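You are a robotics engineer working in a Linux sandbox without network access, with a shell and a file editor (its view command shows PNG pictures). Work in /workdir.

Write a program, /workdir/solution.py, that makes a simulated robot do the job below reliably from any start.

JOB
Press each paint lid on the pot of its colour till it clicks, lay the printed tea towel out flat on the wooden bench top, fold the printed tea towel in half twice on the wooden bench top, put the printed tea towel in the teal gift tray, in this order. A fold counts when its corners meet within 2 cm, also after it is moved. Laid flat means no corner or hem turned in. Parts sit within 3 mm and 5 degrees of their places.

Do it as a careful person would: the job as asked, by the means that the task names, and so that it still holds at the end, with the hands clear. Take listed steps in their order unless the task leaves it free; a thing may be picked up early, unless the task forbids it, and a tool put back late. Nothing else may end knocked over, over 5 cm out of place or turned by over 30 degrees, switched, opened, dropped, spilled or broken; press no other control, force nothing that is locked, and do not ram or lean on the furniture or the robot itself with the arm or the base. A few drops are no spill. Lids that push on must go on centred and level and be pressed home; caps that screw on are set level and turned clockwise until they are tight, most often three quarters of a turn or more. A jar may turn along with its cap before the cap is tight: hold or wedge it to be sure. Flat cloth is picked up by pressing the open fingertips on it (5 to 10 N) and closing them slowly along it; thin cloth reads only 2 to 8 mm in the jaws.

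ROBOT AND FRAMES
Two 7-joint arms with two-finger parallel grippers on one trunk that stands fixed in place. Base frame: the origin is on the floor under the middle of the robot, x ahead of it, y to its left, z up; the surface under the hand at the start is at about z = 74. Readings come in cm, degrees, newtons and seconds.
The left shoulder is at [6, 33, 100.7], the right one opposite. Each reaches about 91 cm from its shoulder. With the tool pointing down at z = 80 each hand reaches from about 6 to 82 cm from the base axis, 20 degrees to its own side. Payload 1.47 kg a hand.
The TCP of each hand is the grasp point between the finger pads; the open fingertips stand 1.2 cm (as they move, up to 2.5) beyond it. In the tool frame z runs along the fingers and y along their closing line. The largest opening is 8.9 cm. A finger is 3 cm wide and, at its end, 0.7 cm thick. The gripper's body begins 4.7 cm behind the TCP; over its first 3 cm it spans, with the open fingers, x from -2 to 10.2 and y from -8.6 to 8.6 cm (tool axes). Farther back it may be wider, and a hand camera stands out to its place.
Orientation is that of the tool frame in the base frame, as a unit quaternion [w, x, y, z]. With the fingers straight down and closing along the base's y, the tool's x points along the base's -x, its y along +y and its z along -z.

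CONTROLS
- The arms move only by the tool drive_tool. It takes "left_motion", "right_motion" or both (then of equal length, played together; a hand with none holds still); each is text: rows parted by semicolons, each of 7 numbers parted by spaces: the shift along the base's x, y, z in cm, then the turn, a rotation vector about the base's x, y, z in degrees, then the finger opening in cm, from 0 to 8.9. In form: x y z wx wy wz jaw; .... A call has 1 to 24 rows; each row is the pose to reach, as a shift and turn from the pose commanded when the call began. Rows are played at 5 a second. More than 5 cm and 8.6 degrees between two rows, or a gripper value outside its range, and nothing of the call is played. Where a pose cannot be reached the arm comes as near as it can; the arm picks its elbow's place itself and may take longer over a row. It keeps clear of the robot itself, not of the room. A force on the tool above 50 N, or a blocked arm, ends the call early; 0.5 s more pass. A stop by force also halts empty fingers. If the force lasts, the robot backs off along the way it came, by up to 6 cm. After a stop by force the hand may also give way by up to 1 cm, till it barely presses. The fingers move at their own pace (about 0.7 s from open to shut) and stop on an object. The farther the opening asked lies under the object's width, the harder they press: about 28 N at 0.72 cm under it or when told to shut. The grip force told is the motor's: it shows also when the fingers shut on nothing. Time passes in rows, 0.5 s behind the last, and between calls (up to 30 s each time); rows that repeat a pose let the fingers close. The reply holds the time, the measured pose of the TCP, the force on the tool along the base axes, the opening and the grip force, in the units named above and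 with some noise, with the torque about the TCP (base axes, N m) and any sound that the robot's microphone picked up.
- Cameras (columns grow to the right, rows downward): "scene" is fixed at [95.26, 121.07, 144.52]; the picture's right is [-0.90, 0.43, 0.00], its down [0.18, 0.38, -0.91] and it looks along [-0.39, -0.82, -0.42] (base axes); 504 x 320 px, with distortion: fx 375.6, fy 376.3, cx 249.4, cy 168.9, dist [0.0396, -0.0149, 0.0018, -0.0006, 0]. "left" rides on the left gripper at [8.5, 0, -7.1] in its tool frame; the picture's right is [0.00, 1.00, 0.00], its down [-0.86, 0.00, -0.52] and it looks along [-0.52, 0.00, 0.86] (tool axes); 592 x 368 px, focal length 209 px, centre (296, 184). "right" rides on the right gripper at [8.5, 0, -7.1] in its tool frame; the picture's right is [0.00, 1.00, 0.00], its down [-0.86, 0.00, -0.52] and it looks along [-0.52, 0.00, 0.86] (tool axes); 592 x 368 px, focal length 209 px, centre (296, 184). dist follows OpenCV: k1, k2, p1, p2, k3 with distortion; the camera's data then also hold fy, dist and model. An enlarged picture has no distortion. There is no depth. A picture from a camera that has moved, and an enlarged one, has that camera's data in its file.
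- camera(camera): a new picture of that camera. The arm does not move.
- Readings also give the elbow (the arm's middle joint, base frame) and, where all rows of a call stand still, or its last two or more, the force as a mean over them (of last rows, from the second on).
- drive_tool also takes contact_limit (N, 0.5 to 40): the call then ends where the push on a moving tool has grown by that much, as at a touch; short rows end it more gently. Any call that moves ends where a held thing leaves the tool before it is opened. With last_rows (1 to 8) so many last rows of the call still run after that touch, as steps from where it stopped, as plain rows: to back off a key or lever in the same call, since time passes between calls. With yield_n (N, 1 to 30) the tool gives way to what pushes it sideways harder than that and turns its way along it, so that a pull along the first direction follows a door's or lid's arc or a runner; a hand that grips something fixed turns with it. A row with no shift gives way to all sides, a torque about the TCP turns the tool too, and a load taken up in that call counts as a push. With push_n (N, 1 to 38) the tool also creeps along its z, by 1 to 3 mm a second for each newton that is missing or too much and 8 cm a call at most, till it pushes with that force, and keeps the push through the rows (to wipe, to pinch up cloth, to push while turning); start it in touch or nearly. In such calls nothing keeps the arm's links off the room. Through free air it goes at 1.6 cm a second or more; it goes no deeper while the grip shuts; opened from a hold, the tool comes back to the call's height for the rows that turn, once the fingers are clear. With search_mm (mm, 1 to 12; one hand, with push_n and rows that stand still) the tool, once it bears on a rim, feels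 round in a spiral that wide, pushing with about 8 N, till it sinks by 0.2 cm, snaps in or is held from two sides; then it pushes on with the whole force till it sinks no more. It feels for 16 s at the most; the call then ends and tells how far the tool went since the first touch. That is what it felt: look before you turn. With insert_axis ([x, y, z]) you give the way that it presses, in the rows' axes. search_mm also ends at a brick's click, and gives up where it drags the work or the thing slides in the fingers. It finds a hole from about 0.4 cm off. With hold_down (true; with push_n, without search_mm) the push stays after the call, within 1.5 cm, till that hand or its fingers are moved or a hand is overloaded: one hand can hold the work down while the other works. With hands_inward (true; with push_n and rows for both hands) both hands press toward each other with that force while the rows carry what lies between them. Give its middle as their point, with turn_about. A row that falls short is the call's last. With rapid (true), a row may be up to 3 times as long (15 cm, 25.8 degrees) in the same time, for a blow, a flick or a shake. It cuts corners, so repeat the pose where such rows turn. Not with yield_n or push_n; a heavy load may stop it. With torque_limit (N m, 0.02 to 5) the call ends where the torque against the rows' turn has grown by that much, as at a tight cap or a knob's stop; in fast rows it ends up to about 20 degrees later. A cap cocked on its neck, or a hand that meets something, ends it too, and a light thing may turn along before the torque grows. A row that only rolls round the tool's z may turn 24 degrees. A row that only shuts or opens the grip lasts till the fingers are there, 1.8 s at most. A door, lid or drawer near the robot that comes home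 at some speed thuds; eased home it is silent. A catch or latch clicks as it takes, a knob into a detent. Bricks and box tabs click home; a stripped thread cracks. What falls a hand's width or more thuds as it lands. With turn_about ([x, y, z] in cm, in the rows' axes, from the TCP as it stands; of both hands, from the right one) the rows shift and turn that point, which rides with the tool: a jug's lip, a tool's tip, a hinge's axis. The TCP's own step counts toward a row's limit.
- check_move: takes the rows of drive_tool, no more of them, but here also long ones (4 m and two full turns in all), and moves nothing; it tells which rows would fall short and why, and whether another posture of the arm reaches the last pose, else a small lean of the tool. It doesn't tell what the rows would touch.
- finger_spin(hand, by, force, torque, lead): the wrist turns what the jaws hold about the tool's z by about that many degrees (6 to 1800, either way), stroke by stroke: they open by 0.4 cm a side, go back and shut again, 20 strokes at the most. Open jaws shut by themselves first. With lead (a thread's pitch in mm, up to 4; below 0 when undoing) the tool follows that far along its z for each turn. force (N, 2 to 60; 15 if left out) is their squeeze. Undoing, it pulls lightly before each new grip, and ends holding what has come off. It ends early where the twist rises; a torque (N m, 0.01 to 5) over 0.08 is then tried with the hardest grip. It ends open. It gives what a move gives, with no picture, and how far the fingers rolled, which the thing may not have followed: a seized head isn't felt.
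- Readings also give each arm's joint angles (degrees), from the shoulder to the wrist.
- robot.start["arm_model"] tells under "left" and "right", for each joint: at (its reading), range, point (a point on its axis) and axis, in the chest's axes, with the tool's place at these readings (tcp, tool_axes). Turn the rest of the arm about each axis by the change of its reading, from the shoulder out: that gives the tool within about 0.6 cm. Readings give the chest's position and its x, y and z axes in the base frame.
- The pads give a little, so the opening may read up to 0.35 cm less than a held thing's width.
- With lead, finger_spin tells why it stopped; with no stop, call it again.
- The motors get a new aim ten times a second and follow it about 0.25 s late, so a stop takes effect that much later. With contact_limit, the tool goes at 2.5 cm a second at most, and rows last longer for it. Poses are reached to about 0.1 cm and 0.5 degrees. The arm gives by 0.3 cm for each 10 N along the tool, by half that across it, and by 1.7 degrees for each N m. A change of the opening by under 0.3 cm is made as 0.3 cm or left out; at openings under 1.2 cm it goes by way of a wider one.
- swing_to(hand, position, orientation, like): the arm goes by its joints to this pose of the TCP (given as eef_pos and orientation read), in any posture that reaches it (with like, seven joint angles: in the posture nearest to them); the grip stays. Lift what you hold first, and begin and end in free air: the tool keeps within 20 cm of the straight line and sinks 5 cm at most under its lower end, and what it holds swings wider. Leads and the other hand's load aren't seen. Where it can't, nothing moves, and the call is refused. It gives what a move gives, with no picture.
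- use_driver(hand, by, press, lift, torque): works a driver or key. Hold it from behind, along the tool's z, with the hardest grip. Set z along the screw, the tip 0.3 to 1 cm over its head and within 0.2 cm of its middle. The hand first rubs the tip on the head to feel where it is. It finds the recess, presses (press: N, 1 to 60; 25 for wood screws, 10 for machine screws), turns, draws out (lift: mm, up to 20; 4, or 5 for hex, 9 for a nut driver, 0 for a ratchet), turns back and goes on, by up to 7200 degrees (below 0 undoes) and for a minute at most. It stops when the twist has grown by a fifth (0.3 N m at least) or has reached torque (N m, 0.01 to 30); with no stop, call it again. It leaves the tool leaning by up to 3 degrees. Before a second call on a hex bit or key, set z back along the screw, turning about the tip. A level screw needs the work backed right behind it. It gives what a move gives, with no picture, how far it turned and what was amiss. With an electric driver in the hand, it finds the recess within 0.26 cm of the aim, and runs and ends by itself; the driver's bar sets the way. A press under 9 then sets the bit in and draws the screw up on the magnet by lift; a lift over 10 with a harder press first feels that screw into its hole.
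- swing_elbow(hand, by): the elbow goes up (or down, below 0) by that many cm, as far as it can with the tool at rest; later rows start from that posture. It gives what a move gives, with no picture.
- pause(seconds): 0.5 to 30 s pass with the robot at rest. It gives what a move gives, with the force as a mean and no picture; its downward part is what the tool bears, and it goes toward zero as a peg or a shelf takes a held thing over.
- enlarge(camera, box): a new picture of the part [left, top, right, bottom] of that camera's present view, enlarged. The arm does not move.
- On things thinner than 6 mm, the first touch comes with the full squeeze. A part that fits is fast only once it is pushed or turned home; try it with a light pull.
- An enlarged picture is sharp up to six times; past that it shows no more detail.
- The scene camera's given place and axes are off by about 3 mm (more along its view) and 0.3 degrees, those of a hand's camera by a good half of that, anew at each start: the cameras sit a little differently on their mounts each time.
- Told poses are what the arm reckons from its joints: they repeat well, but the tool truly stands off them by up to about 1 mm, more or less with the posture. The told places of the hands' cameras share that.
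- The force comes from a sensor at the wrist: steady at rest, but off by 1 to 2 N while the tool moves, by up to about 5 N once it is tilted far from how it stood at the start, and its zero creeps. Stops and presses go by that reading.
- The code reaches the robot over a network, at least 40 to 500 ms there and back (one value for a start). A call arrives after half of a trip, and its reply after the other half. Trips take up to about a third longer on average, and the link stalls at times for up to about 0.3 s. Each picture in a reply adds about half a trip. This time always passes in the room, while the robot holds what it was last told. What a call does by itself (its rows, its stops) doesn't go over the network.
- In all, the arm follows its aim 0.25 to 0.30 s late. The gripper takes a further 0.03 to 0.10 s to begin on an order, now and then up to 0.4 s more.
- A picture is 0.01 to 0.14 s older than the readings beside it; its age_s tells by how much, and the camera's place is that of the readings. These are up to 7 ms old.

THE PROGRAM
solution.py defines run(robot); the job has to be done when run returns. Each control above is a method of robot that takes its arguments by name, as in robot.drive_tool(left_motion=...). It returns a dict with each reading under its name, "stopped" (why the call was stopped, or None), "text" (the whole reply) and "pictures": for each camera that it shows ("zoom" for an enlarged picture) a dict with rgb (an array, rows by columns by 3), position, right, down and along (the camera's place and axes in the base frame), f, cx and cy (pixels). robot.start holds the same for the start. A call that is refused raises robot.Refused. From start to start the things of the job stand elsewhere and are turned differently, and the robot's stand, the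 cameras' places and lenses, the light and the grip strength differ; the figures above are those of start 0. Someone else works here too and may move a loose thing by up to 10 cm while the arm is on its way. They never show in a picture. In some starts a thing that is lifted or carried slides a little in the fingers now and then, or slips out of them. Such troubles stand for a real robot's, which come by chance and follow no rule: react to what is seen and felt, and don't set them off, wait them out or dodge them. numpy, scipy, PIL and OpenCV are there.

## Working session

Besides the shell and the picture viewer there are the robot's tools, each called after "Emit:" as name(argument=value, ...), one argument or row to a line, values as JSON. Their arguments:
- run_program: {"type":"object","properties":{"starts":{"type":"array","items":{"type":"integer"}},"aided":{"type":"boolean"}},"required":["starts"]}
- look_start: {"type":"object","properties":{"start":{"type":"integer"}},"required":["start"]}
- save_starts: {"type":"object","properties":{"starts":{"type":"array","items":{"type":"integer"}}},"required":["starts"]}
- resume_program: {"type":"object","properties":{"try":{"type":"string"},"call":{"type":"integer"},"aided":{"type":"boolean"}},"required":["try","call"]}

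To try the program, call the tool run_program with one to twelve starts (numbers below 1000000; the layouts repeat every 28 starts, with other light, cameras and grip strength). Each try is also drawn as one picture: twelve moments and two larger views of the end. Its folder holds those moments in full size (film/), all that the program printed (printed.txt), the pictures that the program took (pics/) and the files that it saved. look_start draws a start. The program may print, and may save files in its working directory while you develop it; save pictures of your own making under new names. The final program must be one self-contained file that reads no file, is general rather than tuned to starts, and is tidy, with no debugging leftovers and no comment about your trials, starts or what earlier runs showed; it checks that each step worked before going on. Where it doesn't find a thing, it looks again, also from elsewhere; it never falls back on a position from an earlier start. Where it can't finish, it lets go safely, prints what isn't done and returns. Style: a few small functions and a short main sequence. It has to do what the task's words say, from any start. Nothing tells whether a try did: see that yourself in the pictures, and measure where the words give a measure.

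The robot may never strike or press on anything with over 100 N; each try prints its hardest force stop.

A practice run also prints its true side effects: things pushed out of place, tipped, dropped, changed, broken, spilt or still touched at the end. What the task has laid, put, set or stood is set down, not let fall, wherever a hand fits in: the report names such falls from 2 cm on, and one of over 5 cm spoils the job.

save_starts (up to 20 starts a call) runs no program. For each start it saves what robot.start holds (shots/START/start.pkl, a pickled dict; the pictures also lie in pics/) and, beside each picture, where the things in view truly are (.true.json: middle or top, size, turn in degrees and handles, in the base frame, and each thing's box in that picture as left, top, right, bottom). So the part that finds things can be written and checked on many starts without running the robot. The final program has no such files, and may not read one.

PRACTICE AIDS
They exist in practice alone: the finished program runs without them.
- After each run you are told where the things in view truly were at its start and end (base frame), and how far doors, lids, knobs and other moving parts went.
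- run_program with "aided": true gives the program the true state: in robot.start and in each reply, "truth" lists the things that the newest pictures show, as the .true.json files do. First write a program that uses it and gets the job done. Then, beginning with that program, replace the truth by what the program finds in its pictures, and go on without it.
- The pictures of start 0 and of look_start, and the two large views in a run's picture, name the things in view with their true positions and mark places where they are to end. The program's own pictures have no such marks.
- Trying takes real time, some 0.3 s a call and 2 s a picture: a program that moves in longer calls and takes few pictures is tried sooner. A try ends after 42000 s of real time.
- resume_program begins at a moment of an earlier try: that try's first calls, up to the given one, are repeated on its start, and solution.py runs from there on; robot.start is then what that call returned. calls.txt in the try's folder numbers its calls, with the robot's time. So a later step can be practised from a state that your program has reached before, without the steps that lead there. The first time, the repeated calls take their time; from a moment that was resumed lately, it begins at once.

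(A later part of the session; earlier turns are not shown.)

Emit:
run_program(
  starts=[169,172,175,181,188,192,193,195,200,197,221,216],
  aided=true,
)

```text
start 169: the program ran to its end; ended at 307 s after 143 calls; force stops 0; side effects: none; picture: runs/029_start169/film.png
truly, at the start (base frame, cm): red paint lid middle [42.4, -52.3, 75.5], turned -168.0 degrees; yellow paint lid middle [56.9, -65.4, 74.6], turned -110.0 degrees; green paint lid middle [33.5, -46.1, 74.6], turned -35.0 degrees; blue paint lid middle [44.1, -61.1, 74.6], turned 162.0 degrees; orange paint lid middle [50.0, -47.0, 75.5], turned 10.0 degrees; black paint lid middle [43.1, -36.4, 74.6], turned -105.0 degrees; printed tea towel middle [77.2, 37.0, 76.0], its own corners [[81.7, 43.6, 74.1], [74.3, 42.7, 74.1], [78.6, 38.8, 74.8], [80.2, 42.9, 75.3]], 21% lying open; wooden bench top top [72.3, -12.8, 74.0], turned 90.0 degrees; towel tray top [44.8, 27.6, 74.4], turned -88.0 degrees; teal gift tray middle [44.8, 27.6, 75.7], turned -88.0 degrees; lid board middle [46.3, -49.8, 74.4], turned -90.0 degrees
truly, at the end (base frame, cm): red paint lid middle [42.4, -52.3, 75.5], turned -168.0 degrees; yellow paint lid middle [56.9, -65.4, 74.6], turned -110.0 degrees; green paint lid middle [33.5, -46.1, 74.6], turned -35.0 degrees; blue paint lid middle [44.1, -61.1, 74.6], turned 162.0 degrees; orange paint lid middle [50.0, -47.0, 75.5], turned 10.0 degrees; black paint lid middle [43.1, -36.4, 74.6], turned -105.0 degrees; printed tea towel middle [59.4, -13.3, 74.3], its own corners [[84.8, 3.7, 74.7], [80.6, -26.5, 74.1], [35.4, -26.0, 74.1], [35.2, 3.3, 74.1]], 88% lying open; wooden bench top top [72.3, -12.8, 74.0], turned 90.0 degrees; towel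 tray top [44.8, 27.6, 74.4], turned -88.0 degrees; teal gift tray middle [44.8, 27.6, 75.7], turned -88.0 degrees

start 172: the program ran to its end; ended at 296 s after 128 calls; force stops 0; side effects: none; picture: runs/029_start172/film.png
truly, at the start (base frame, cm): red paint lid middle [57.3, -68.1, 74.6], turned 81.0 degrees; yellow paint lid middle [45.7, -68.9, 74.6], turned -160.0 degrees; green paint lid middle [34.9, -58.0, 75.5], turned 90.0 degrees; blue paint lid middle [51.5, -39.7, 74.6], turned -115.0 degrees; orange paint lid middle [50.6, -51.9, 75.5], turned 167.0 degrees; black paint lid middle [41.9, -59.1, 75.5], turned -93.0 degrees; printed tea towel middle [67.7, 31.5, 76.0], its own corners [[72.5, 37.9, 74.1], [65.1, 37.4, 74.1], [69.1, 33.1, 74.7], [71.0, 37.3, 75.3]], 21% lying open; wooden bench top top [67.3, -17.8, 74.0], turned 90.0 degrees; towel tray top [40.8, 24.3, 74.4], turned -94.0 degrees; lid board middle [41.3, -54.8, 74.4], turned -90.0 degrees; teal gift tray middle [40.8, 24.3, 75.7], turned -94.0 degrees; paint set middle [60.3, -53.8, 76.1], turned -90.0 degrees
truly, at the end (base frame, cm): red paint lid middle [57.3, -68.1, 74.6], turned 81.0 degrees; yellow paint lid middle [45.7, -68.9, 74.6], turned -160.0 degrees; green paint lid middle [34.9, -58.0, 75.5], turned 90.0 degrees; blue paint lid middle [51.5, -39.7, 74.6], turned -115.0 degrees; orange paint lid middle [50.6, -51.9, 75.5], turned 167.0 degrees; black paint lid middle [41.9, -59.1, 75.5], turned -93.0 degrees; printed tea towel middle [55.7, -14.3, 74.3], its own corners [[81.0, -0.7, 74.1], [79.3, -30.7, 74.1], [30.1, -29.1, 74.1], [36.0, 5.2, 74.5]], 87% lying open; wooden bench top top [67.3, -17.8, 74.0], turned 90.0 degrees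; towel tray top [40.8, 24.3, 74.4], turned -94.0 degrees; teal gift tray middle [40.8, 24.3, 75.7], turned -94.0 degrees

start 175: the program ran to its end; ended at 378 s after 197 calls; force stops 0; side effects: none; picture: runs/029_start175/film.png
truly, at the start (base frame, cm): red paint lid middle [56.6, -78.6, 74.6], turned 113.0 degrees; yellow paint lid middle [36.4, -53.1, 74.6], turned 44.0 degrees; green paint lid middle [43.4, -80.9, 74.6], turned 101.0 degrees; blue paint lid middle [45.4, -61.9, 75.5], turned 69.0 degrees; orange paint lid middle [35.4, -60.8, 75.5], turned 28.0 degrees; black paint lid middle [30.9, -71.1, 75.1], turned 18.0 degrees; printed tea towel middle [69.6, 17.8, 76.0], its own corners [[73.3, 24.9, 74.1], [66.0, 23.2, 74.1], [70.7, 19.8, 74.8], [71.8, 24.1, 75.3]], 21% lying open; wooden bench top top [67.3, -27.8, 74.0], turned 90.0 degrees; towel tray top [42.1, 11.2, 74.4], turned -91.0 degrees; teal gift tray middle [42.1, 11.2, 75.7], turned -91.0 degrees; lid board middle [41.3, -64.8, 74.4], turned -90.0 degrees
truly, at the end (base frame, cm): red paint lid middle [56.6, -78.6, 74.6], turned 113.0 degrees; yellow paint lid middle [39.9, -49.5, 74.6], turned 52.0 degrees; green paint lid middle [43.4, -80.9, 74.6], turned 101.0 degrees; blue paint lid middle [45.4, -61.9, 75.5], turned 69.0 degrees; orange paint lid middle [35.4, -60.8, 75.5], turned 28.0 degrees; black paint lid middle [30.9, -71.1, 75.1], turned 18.0 degrees; printed tea towel middle [42.4, -18.7, 74.5], its own corners [[30.0, -27.3, 74.1], [31.3, -25.3, 75.9], [31.2, -27.3, 74.4], [31.1, -27.2, 74.3]], 26% lying open; wooden bench top top [67.3, -27.8, 74.0], turned 90.0 degrees; towel tray top [42.1, 11.2, 74.4], turned -91.0 degrees

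start 181: the program ran to its end; ended at 357 s after 191 calls; force stops 2, the hardest at 62 N; side effects: none; picture: runs/029_start181/film.png
truly, at the start (base frame, cm): red paint lid middle [44.7, -54.8, 74.6], turned -45.0 degrees; yellow paint lid middle [22.2, -28.8, 74.6], turned -169.0 degrees; green paint lid middle [29.9, -46.0, 75.5], turned -41.0 degrees; blue paint lid middle [31.4, -27.4, 74.6], turned 94.0 degrees; orange paint lid middle [29.6, -53.0, 74.6], turned 85.0 degrees; black paint lid middle [32.6, -37.2, 75.5], turned -173.0 degrees; printed tea towel middle [63.6, 40.9, 76.0], its own corners [[66.8, 48.2, 74.1], [59.8, 46.1, 74.1], [64.6, 43.0, 74.8], [65.5, 47.3, 75.3]], 21% lying open; wooden bench top top [62.3, -2.8, 74.0], turned 90.0 degrees; towel tray top [36.1, 39.4, 74.4], turned -94.0 degrees; paint set middle [55.3, -38.8, 76.1], turned -90.0 degrees; lid board middle [36.3, -39.8, 74.4], turned -90.0 degrees; teal gift tray middle [36.1, 39.4, 75.7], turned -94.0 degrees
truly, at the end (base frame, cm): red paint lid middle [44.7, -54.8, 74.6], turned -45.0 degrees; yellow paint lid middle [22.2, -28.8, 74.6], turned -169.0 degrees; green paint lid middle [29.9, -46.0, 75.5], turned -41.0 degrees; blue paint lid middle [31.4, -27.4, 74.6], turned 94.0 degrees; orange paint lid middle [29.6, -53.0, 74.6], turned 85.0 degrees; black paint lid middle [32.6, -37.2, 75.5], turned -173.0 degrees; printed tea towel middle [35.2, 39.2, 74.9], its own corners [[43.5, 27.0, 74.8], [42.0, 28.4, 75.4], [43.7, 27.4, 75.6], [43.8, 27.5, 74.7]], 26% lying open; wooden bench top top [62.3, -2.8, 74.0], turned 90.0 degrees; towel tray top [36.1, 39.4, 74.4], turned -94.0 degrees; teal gift tray middle [36.1, 39.4,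 75.7], turned -94.0 degrees; lid board middle [36.3, -39.8, 74.4], turned -90.0 degrees; paint set middle [55.3, -38.8, 76.1], turned -90.0 degrees

start 188: the program ran to its end; ended at 332 s after 205 calls; force stops 2, the hardest at 73 N; side effects: none; picture: runs/029_start188/film.png
truly, at the start (base frame, cm): red paint lid middle [38.6, -46.7, 75.5], turned 157.0 degrees; yellow paint lid middle [27.2, -64.2, 74.6], turned 158.0 degrees; green paint lid middle [45.4, -44.8, 75.3], turned 11.0 degrees; blue paint lid middle [43.3, -54.0, 75.5], turned 9.0 degrees; orange paint lid middle [26.3, -47.2, 75.3], turned -168.0 degrees; black paint lid middle [23.5, -57.1, 74.6], turned -3.0 degrees; printed tea towel middle [62.5, 30.0, 76.0], its own corners [[67.8, 36.0, 74.1], [60.4, 36.1, 74.1], [64.1, 31.7, 74.8], [66.2, 35.6, 75.3]], 21% lying open; wooden bench top top [62.3, -12.8, 74.0], turned 90.0 degrees; towel tray top [34.6, 30.4, 74.4], turned -91.0 degrees; teal gift tray middle [34.6, 30.4, 75.7], turned -91.0 degrees; lid board middle [36.3, -49.8, 74.4], turned -90.0 degrees; paint set middle [55.3, -48.8, 76.1], turned -90.0 degrees
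truly, at the end (base frame, cm): red paint lid middle [38.6, -46.7, 75.5], turned 157.0 degrees; yellow paint lid middle [27.2, -64.2, 74.6], turned 158.0 degrees; green paint lid middle [45.4, -44.8, 75.3], turned 11.0 degrees; blue paint lid middle [43.3, -54.0, 75.5], turned 9.0 degrees; orange paint lid middle [26.3, -47.2, 75.3], turned -168.0 degrees; black paint lid middle [23.5, -57.1, 74.6], turned -3.0 degrees; printed tea towel middle [33.7, 30.6, 75.0], its own corners [[43.7, 19.1, 74.5], [22.3, 34.8, 77.2], [42.8, 18.2, 75.9], [42.6, 21.9, 74.7]], 28% lying open; wooden bench top top [62.3, -12.8, 74.0], turned 90.0 degrees; towel tray top [34.6, 30.4, 74.4], turned -91.0 degrees; teal gift tray middle [34.6, 30.4, 75.7], turned -91.0 degrees; lid board middle [36.3, -49.8, 74.4], turned -90.0 degrees; paint set middle [55.3, -48.8, 76.1], turned -90.0 degrees

start 192: the program ran to its end; ended at 375 s after 196 calls; force stops 2, the hardest at 70 N; side effects: none; picture: runs/029_start192/film.png
truly, at the start (base frame, cm): red paint lid middle [43.4, -45.1, 75.5], turned -151.0 degrees; yellow paint lid middle [27.1, -66.1, 74.6], turned 152.0 degrees; green paint lid middle [30.4, -48.8, 75.5], turned 130.0 degrees; blue paint lid middle [49.6, -63.5, 74.6], turned -60.0 degrees; orange paint lid middle [27.2, -42.2, 75.1], turned -1.0 degrees; black paint lid middle [36.3, -62.8, 74.6], turned -109.0 degrees; printed tea towel middle [63.2, 34.3, 76.0], its own corners [[67.9, 40.7, 74.1], [60.5, 40.2, 74.1], [64.6, 36.1, 74.8], [66.4, 40.2, 75.3]], 21% lying open; wooden bench top top [62.3, -12.8, 74.0], turned 90.0 degrees; towel tray top [35.1, 28.4, 74.4], turned -92.0 degrees; teal gift tray middle [35.1, 28.4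, 75.7], turned -92.0 degrees; lid board middle [37.6, -48.7, 74.4], turned -86.0 degrees; paint set middle [55.3, -48.8, 76.1], turned -90.0 degrees
truly, at the end (base frame, cm): red paint lid middle [43.4, -45.1, 75.5], turned -151.0 degrees; yellow paint lid middle [27.1, -66.1, 74.6], turned 152.0 degrees; green paint lid middle [30.4, -48.8, 75.5], turned 130.0 degrees; blue paint lid middle [49.6, -63.5, 74.6], turned -60.0 degrees; orange paint lid middle [27.2, -42.2, 75.1], turned -1.0 degrees; black paint lid middle [36.3, -62.8, 74.6], turned -109.0 degrees; printed tea towel middle [35.2, 29.2, 75.1], its own corners [[41.1, 17.4, 74.5], [26.5, 36.2, 74.8], [44.0, 16.2, 77.6], [42.5, 17.2, 75.0]], 29% lying open; wooden bench top top [62.3, -12.8, 74.0], turned 90.0 degrees; towel tray top [35.1, 28.4, 74.4], turned -92.0 degrees; teal gift tray middle [35.1, 28.4, 75.7], turned -92.0 degrees; lid board middle [37.6, -48.7, 74.4], turned -86.0 degrees; paint set middle [55.3, -48.8, 76.1], turned -90.0 degrees

start 193: the program ran to its end; ended at 310 s after 189 calls; force stops 1, the hardest at 51 N; side effects: none; picture: runs/029_start193/film.png
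truly, at the start (base frame, cm): red paint lid middle [54.8, -43.3, 75.5], turned -3.0 degrees; yellow paint lid middle [40.5, -25.8, 74.6], turned -162.0 degrees; green paint lid middle [47.1, -43.0, 75.5], turned 147.0 degrees; blue paint lid middle [49.2, -54.5, 74.6], turned -170.0 degrees; orange paint lid middle [41.4, -56.8, 74.6], turned 84.0 degrees; black paint lid middle [40.8, -46.7, 75.3], turned 82.0 degrees; printed tea towel middle [76.2, 46.7, 76.0], its own corners [[81.1, 53.1, 74.1], [73.6, 52.7, 74.1], [77.7, 48.5, 74.8], [79.5, 52.5, 75.3]], 21% lying open; wooden bench top top [72.3, -2.8, 74.0], turned 90.0 degrees; towel tray top [44.9, 37.5, 74.4], turned -88.0 degrees; teal gift tray middle [44.9, 37.5, 75.7], turned -88.0 degrees; lid board middle [46.3, -39.8, 74.4], turned -90.0 degrees; paint set middle [65.3, -38.8, 76.1], turned -90.0 degrees
truly, at the end (base frame, cm): red paint lid middle [54.8, -43.3, 75.5], turned -3.0 degrees; yellow paint lid middle [40.5, -25.8, 74.6], turned -162.0 degrees; green paint lid middle [47.1, -43.0, 75.5], turned 147.0 degrees; blue paint lid middle [49.2, -54.5, 74.6], turned -170.0 degrees; orange paint lid middle [41.4, -56.8, 74.6], turned 84.0 degrees; black paint lid middle [40.8, -46.7, 75.3], turned 82.0 degrees; printed tea towel middle [43.1, 41.2, 75.8], its own corners [[38.5, 48.9, 74.5], [33.1, 46.1, 77.5], [52.2, 25.7, 74.9], [40.6, 46.0, 74.5]], 26% lying open; wooden bench top top [72.3, -2.8, 74.0], turned 90.0 degrees; towel tray top [44.9, 37.5, 74.4], turned -88.0 degrees; teal gift tray middle [44.9, 37.5, 75.7], turned -88.0 degrees; lid board middle [46.3, -39.8, 74.4], turned -90.0 degrees; paint set middle [65.3, -38.8, 76.1], turned -90.0 degrees

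start 195: the program ran to its end; ended at 285 s after 194 calls; force stops 3, the hardest at 60 N; side effects: none; picture: runs/029_start195/film.png
truly, at the start (base frame, cm): red paint lid middle [34.8, -36.2, 74.6], turned -83.0 degrees; yellow paint lid middle [43.3, -57.4, 75.2], turned -153.0 degrees; green paint lid middle [36.7, -56.8, 75.1], turned 102.0 degrees; blue paint lid middle [52.8, -54.6, 75.5], turned 87.0 degrees; orange paint lid middle [52.1, -45.6, 75.5], turned 80.0 degrees; black paint lid middle [66.6, -63.4, 74.6], turned 56.0 degrees; printed tea towel middle [75.0, 35.4, 76.0], its own corners [[80.6, 41.1, 74.1], [73.2, 41.6, 74.1], [76.7, 36.9, 74.8], [79.0, 40.8, 75.2]], 21% lying open; wooden bench top top [72.3, -12.8, 74.0], turned 90.0 degrees; towel tray top [45.1, 26.6, 74.4], turned -93.0 degrees; teal gift tray middle [45.1, 26.6, 75.7], turned -93.0 degrees; lid board middle [46.3, -49.8, 74.4], turned -90.0 degrees; paint set middle [65.3, -48.8, 76.1], turned -90.0 degrees
truly, at the end (base frame, cm): red paint lid middle [34.8, -36.2, 74.6], turned -83.0 degrees; yellow paint lid middle [43.3, -57.4, 75.2], turned -153.0 degrees; green paint lid middle [36.7, -56.8, 75.1], turned 102.0 degrees; blue paint lid middle [52.8, -54.6, 75.5], turned 87.0 degrees; orange paint lid middle [52.1, -45.6, 75.5], turned 80.0 degrees; black paint lid middle [66.6, -63.4, 74.6], turned 56.0 degrees; printed tea towel middle [44.7, 26.5, 75.0], its own corners [[49.8, 15.2, 74.9], [51.9, 14.7, 75.5], [51.6, 14.4, 75.5], [52.8, 15.0, 74.5]], 25% lying open; wooden bench top top [72.3, -12.8, 74.0], turned 90.0 degrees; towel tray top [45.1, 26.6, 74.4], turned -93.0 degrees; teal gift tray middle [45.1, 26.6, 75.7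], turned -93.0 degrees; lid board middle [46.3, -49.8, 74.4], turned -90.0 degrees; paint set middle [65.3, -48.8, 76.1], turned -90.0 degrees

start 200: the program ran to its end; ended at 364 s after 222 calls; force stops 2, the hardest at 61 N; side effects: tea towel is still touched; picture: runs/029_start200/film.png
truly, at the start (base frame, cm): red paint lid middle [57.3, -68.1, 74.6], turned 81.0 degrees; yellow paint lid middle [45.7, -68.9, 74.6], turned -160.0 degrees; green paint lid middle [34.9, -58.0, 75.5], turned 90.0 degrees; blue paint lid middle [51.5, -39.7, 74.6], turned -115.0 degrees; orange paint lid middle [50.6, -51.9, 75.5], turned 167.0 degrees; black paint lid middle [41.9, -59.1, 75.5], turned -93.0 degrees; printed tea towel middle [67.7, 31.5, 76.0], its own corners [[72.5, 37.9, 74.1], [65.1, 37.4, 74.1], [69.1, 33.1, 74.7], [71.0, 37.3, 75.3]], 21% lying open; wooden bench top top [67.3, -17.8, 74.0], turned 90.0 degrees; towel tray top [40.8, 24.3, 74.4], turned -94.0 degrees; teal gift tray middle [40.8, 24.3, 75.7], turned -94.0 degrees; lid board middle [41.3, -54.8, 74.4], turned -90.0 degrees
truly, at the end (base frame, cm): red paint lid middle [57.3, -68.1, 74.6], turned 81.0 degrees; yellow paint lid middle [45.7, -68.9, 74.6], turned -160.0 degrees; green paint lid middle [34.9, -58.0, 75.5], turned 90.0 degrees; blue paint lid middle [51.5, -39.7, 74.6], turned -115.0 degrees; orange paint lid middle [50.6, -51.9, 75.5], turned 167.0 degrees; black paint lid middle [41.9, -59.1, 75.5], turned -93.0 degrees; printed tea towel middle [39.8, 24.6, 74.9], its own corners [[48.0, 14.0, 75.5], [46.7, 13.4, 76.9], [48.1, 13.2, 76.3], [47.1, 14.4, 75.2]], 25% lying open; wooden bench top top [67.3, -17.8, 74.0], turned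 90.0 degrees; towel tray top [40.8, 24.3, 74.4], turned -94.0 degrees; teal gift tray middle [40.8, 24.3, 75.7], turned -94.0 degrees

start 197: the program ran to its end; ended at 296 s after 142 calls; force stops 0; side effects: none; picture: runs/029_start197/film.png
truly, at the start (base frame, cm): red paint lid middle [42.4, -52.3, 75.5], turned -168.0 degrees; yellow paint lid middle [56.9, -65.4, 74.6], turned -110.0 degrees; green paint lid middle [33.5, -46.1, 74.6], turned -35.0 degrees; blue paint lid middle [44.1, -61.1, 74.6], turned 162.0 degrees; orange paint lid middle [50.0, -47.0, 75.5], turned 10.0 degrees; black paint lid middle [43.1, -36.4, 74.6], turned -105.0 degrees; printed tea towel middle [77.2, 37.0, 76.0], its own corners [[81.7, 43.6, 74.1], [74.3, 42.7, 74.1], [78.6, 38.8, 74.8], [80.2, 42.9, 75.3]], 21% lying open; wooden bench top top [72.3, -12.8, 74.0], turned 90.0 degrees; towel tray top [44.8, 27.6, 74.4], turned -88.0 degrees; teal gift tray middle [44.8, 27.6, 75.7], turned -88.0 degrees; lid board middle [46.3, -49.8, 74.4], turned -90.0 degrees; paint set middle [65.3, -48.8, 76.1], turned -90.0 degrees
truly, at the end (base frame, cm): red paint lid middle [42.4, -52.3, 75.5], turned -168.0 degrees; yellow paint lid middle [56.9, -65.4, 74.6], turned -110.0 degrees; green paint lid middle [33.5, -46.1, 74.6], turned -35.0 degrees; blue paint lid middle [44.1, -61.1, 74.6], turned 162.0 degrees; orange paint lid middle [50.0, -47.0, 75.5], turned 10.0 degrees; black paint lid middle [43.1, -36.4, 74.6], turned -105.0 degrees; printed tea towel middle [60.6, -7.1, 74.4], its own corners [[82.8, -25.6, 74.4], [83.7, 2.4, 74.1], [42.7, 12.4, 75.9], [33.6, -19.9, 74.4]], 87% lying open; wooden bench top top [72.3, -12.8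, 74.0], turned 90.0 degrees; towel tray top [44.8, 27.6, 74.4], turned -88.0 degrees; teal gift tray middle [44.8, 27.6, 75.7], turned -88.0 degrees

start 221: the program ran to its end; ended at 298 s after 151 calls; force stops 0; side effects: none; picture: runs/029_start221/film.png
truly, at the start (base frame, cm): red paint lid middle [54.8, -43.3, 75.5], turned -3.0 degrees; yellow paint lid middle [40.5, -25.8, 74.6], turned -162.0 degrees; green paint lid middle [47.1, -43.0, 75.5], turned 147.0 degrees; blue paint lid middle [49.2, -54.5, 74.6], turned -170.0 degrees; orange paint lid middle [41.4, -56.8, 74.6], turned 84.0 degrees; black paint lid middle [40.8, -46.7, 75.3], turned 82.0 degrees; printed tea towel middle [76.2, 46.7, 76.0], its own corners [[81.1, 53.1, 74.1], [73.6, 52.7, 74.1], [77.7, 48.5, 74.8], [79.5, 52.5, 75.3]], 21% lying open; wooden bench top top [72.3, -2.8, 74.0], turned 90.0 degrees; towel tray top [44.9, 37.5, 74.4], turned -88.0 degrees; lid board middle [46.3, -39.8, 74.4], turned -90.0 degrees; teal gift tray middle [44.9, 37.5, 75.7], turned -88.0 degrees; paint set middle [65.3, -38.8, 76.1], turned -90.0 degrees
truly, at the end (base frame, cm): red paint lid middle [54.8, -43.3, 75.5], turned -3.0 degrees; yellow paint lid middle [42.7, -28.6, 74.6], turned 131.0 degrees; green paint lid middle [47.1, -43.0, 75.5], turned 147.0 degrees; blue paint lid middle [49.2, -54.5, 74.6], turned -170.0 degrees; orange paint lid middle [41.4, -56.8, 74.6], turned 84.0 degrees; black paint lid middle [40.8, -46.7, 75.3], turned 82.0 degrees; printed tea towel middle [62.4, -1.0, 74.4], its own corners [[83.1, 15.0, 76.8], [84.4, -17.8, 74.1], [36.3, -15.4, 74.1], [43.5, 19.0, 74.1]], 84% lying open; wooden bench top top [72.3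, -2.8, 74.0], turned 90.0 degrees; towel tray top [44.9, 37.5, 74.4], turned -88.0 degrees

start 216: the program ran to its end; ended at 358 s after 190 calls; force stops 2, the hardest at 62 N; side effects: none; picture: runs/029_start216/film.png
truly, at the start (base frame, cm): red paint lid middle [38.6, -46.7, 75.5], turned 157.0 degrees; yellow paint lid middle [27.2, -64.2, 74.6], turned 158.0 degrees; green paint lid middle [45.4, -44.8, 75.3], turned 11.0 degrees; blue paint lid middle [43.3, -54.0, 75.5], turned 9.0 degrees; orange paint lid middle [26.3, -47.2, 75.3], turned -168.0 degrees; black paint lid middle [23.5, -57.1, 74.6], turned -3.0 degrees; printed tea towel middle [62.5, 30.0, 76.0], its own corners [[67.8, 36.0, 74.1], [60.4, 36.1, 74.1], [64.1, 31.7, 74.8], [66.2, 35.6, 75.3]], 21% lying open; wooden bench top top [62.3, -12.8, 74.0], turned 90.0 degrees; towel tray top [34.6, 30.4, 74.4], turned -91.0 degrees; paint set middle [55.3, -48.8, 76.1], turned -90.0 degrees; lid board middle [36.3, -49.8, 74.4], turned -90.0 degrees; teal gift tray middle [34.6, 30.4, 75.7], turned -91.0 degrees
truly, at the end (base frame, cm): red paint lid middle [38.6, -46.7, 75.5], turned 157.0 degrees; yellow paint lid middle [27.2, -64.2, 74.6], turned 158.0 degrees; green paint lid middle [45.4, -44.8, 75.3], turned 11.0 degrees; blue paint lid middle [43.3, -54.0, 75.5], turned 9.0 degrees; orange paint lid middle [26.3, -47.2, 75.3], turned -168.0 degrees; black paint lid middle [23.5, -57.1, 74.6], turned -3.0 degrees; printed tea towel middle [34.0, 31.0, 75.0], its own corners [[41.1, 18.7, 74.5], [25.3, 34.6, 75.3], [42.0, 17.9, 74.6], [38.6, 21.7, 74.8]], 27% lying open; wooden bench top top [62.3, -12.8, 74.0], turned 90.0 degrees; towel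 tray top [34.6, 30.4, 74.4], turned -91.0 degrees; teal gift tray middle [34.6, 30.4, 75.7], turned -91.0 degrees
```

```bash
cd /workdir && ls && wc -l src/*.py
```

```text
pics
runs
shots
solution.py
src
src_012
src_013
src_019
src_021
src_022
src_025
src_027
src_028
src_029
start0
tmp
tools
   179 src/base.py
   500 src/cloth.py
   129 src/clothsee.py
    61 src/dev.py
    31 src/devcloth.py
    85 src/dry.py
    17 src/e1.py
    57 src/e10.py
   115 src/e11.py
   114 src/e12.py
   119 src/e13.py
   152 src/e14.py
   121 src/e15.py
    10 src/e16.py
    19 src/e17.py
    35 src/e18.py
     9 src/e19.py
    18 src/e2.py
   132 src/e3.py
   167 src/e4.py
   107 src/e5.py
    22 src/e6.py
    26 src/e7.py
   289 src/e8.py
    35 src/e9.py
    58 src/geom.py
   163 src/lids.py
    92 src/lidsee.py
  2862 total
```

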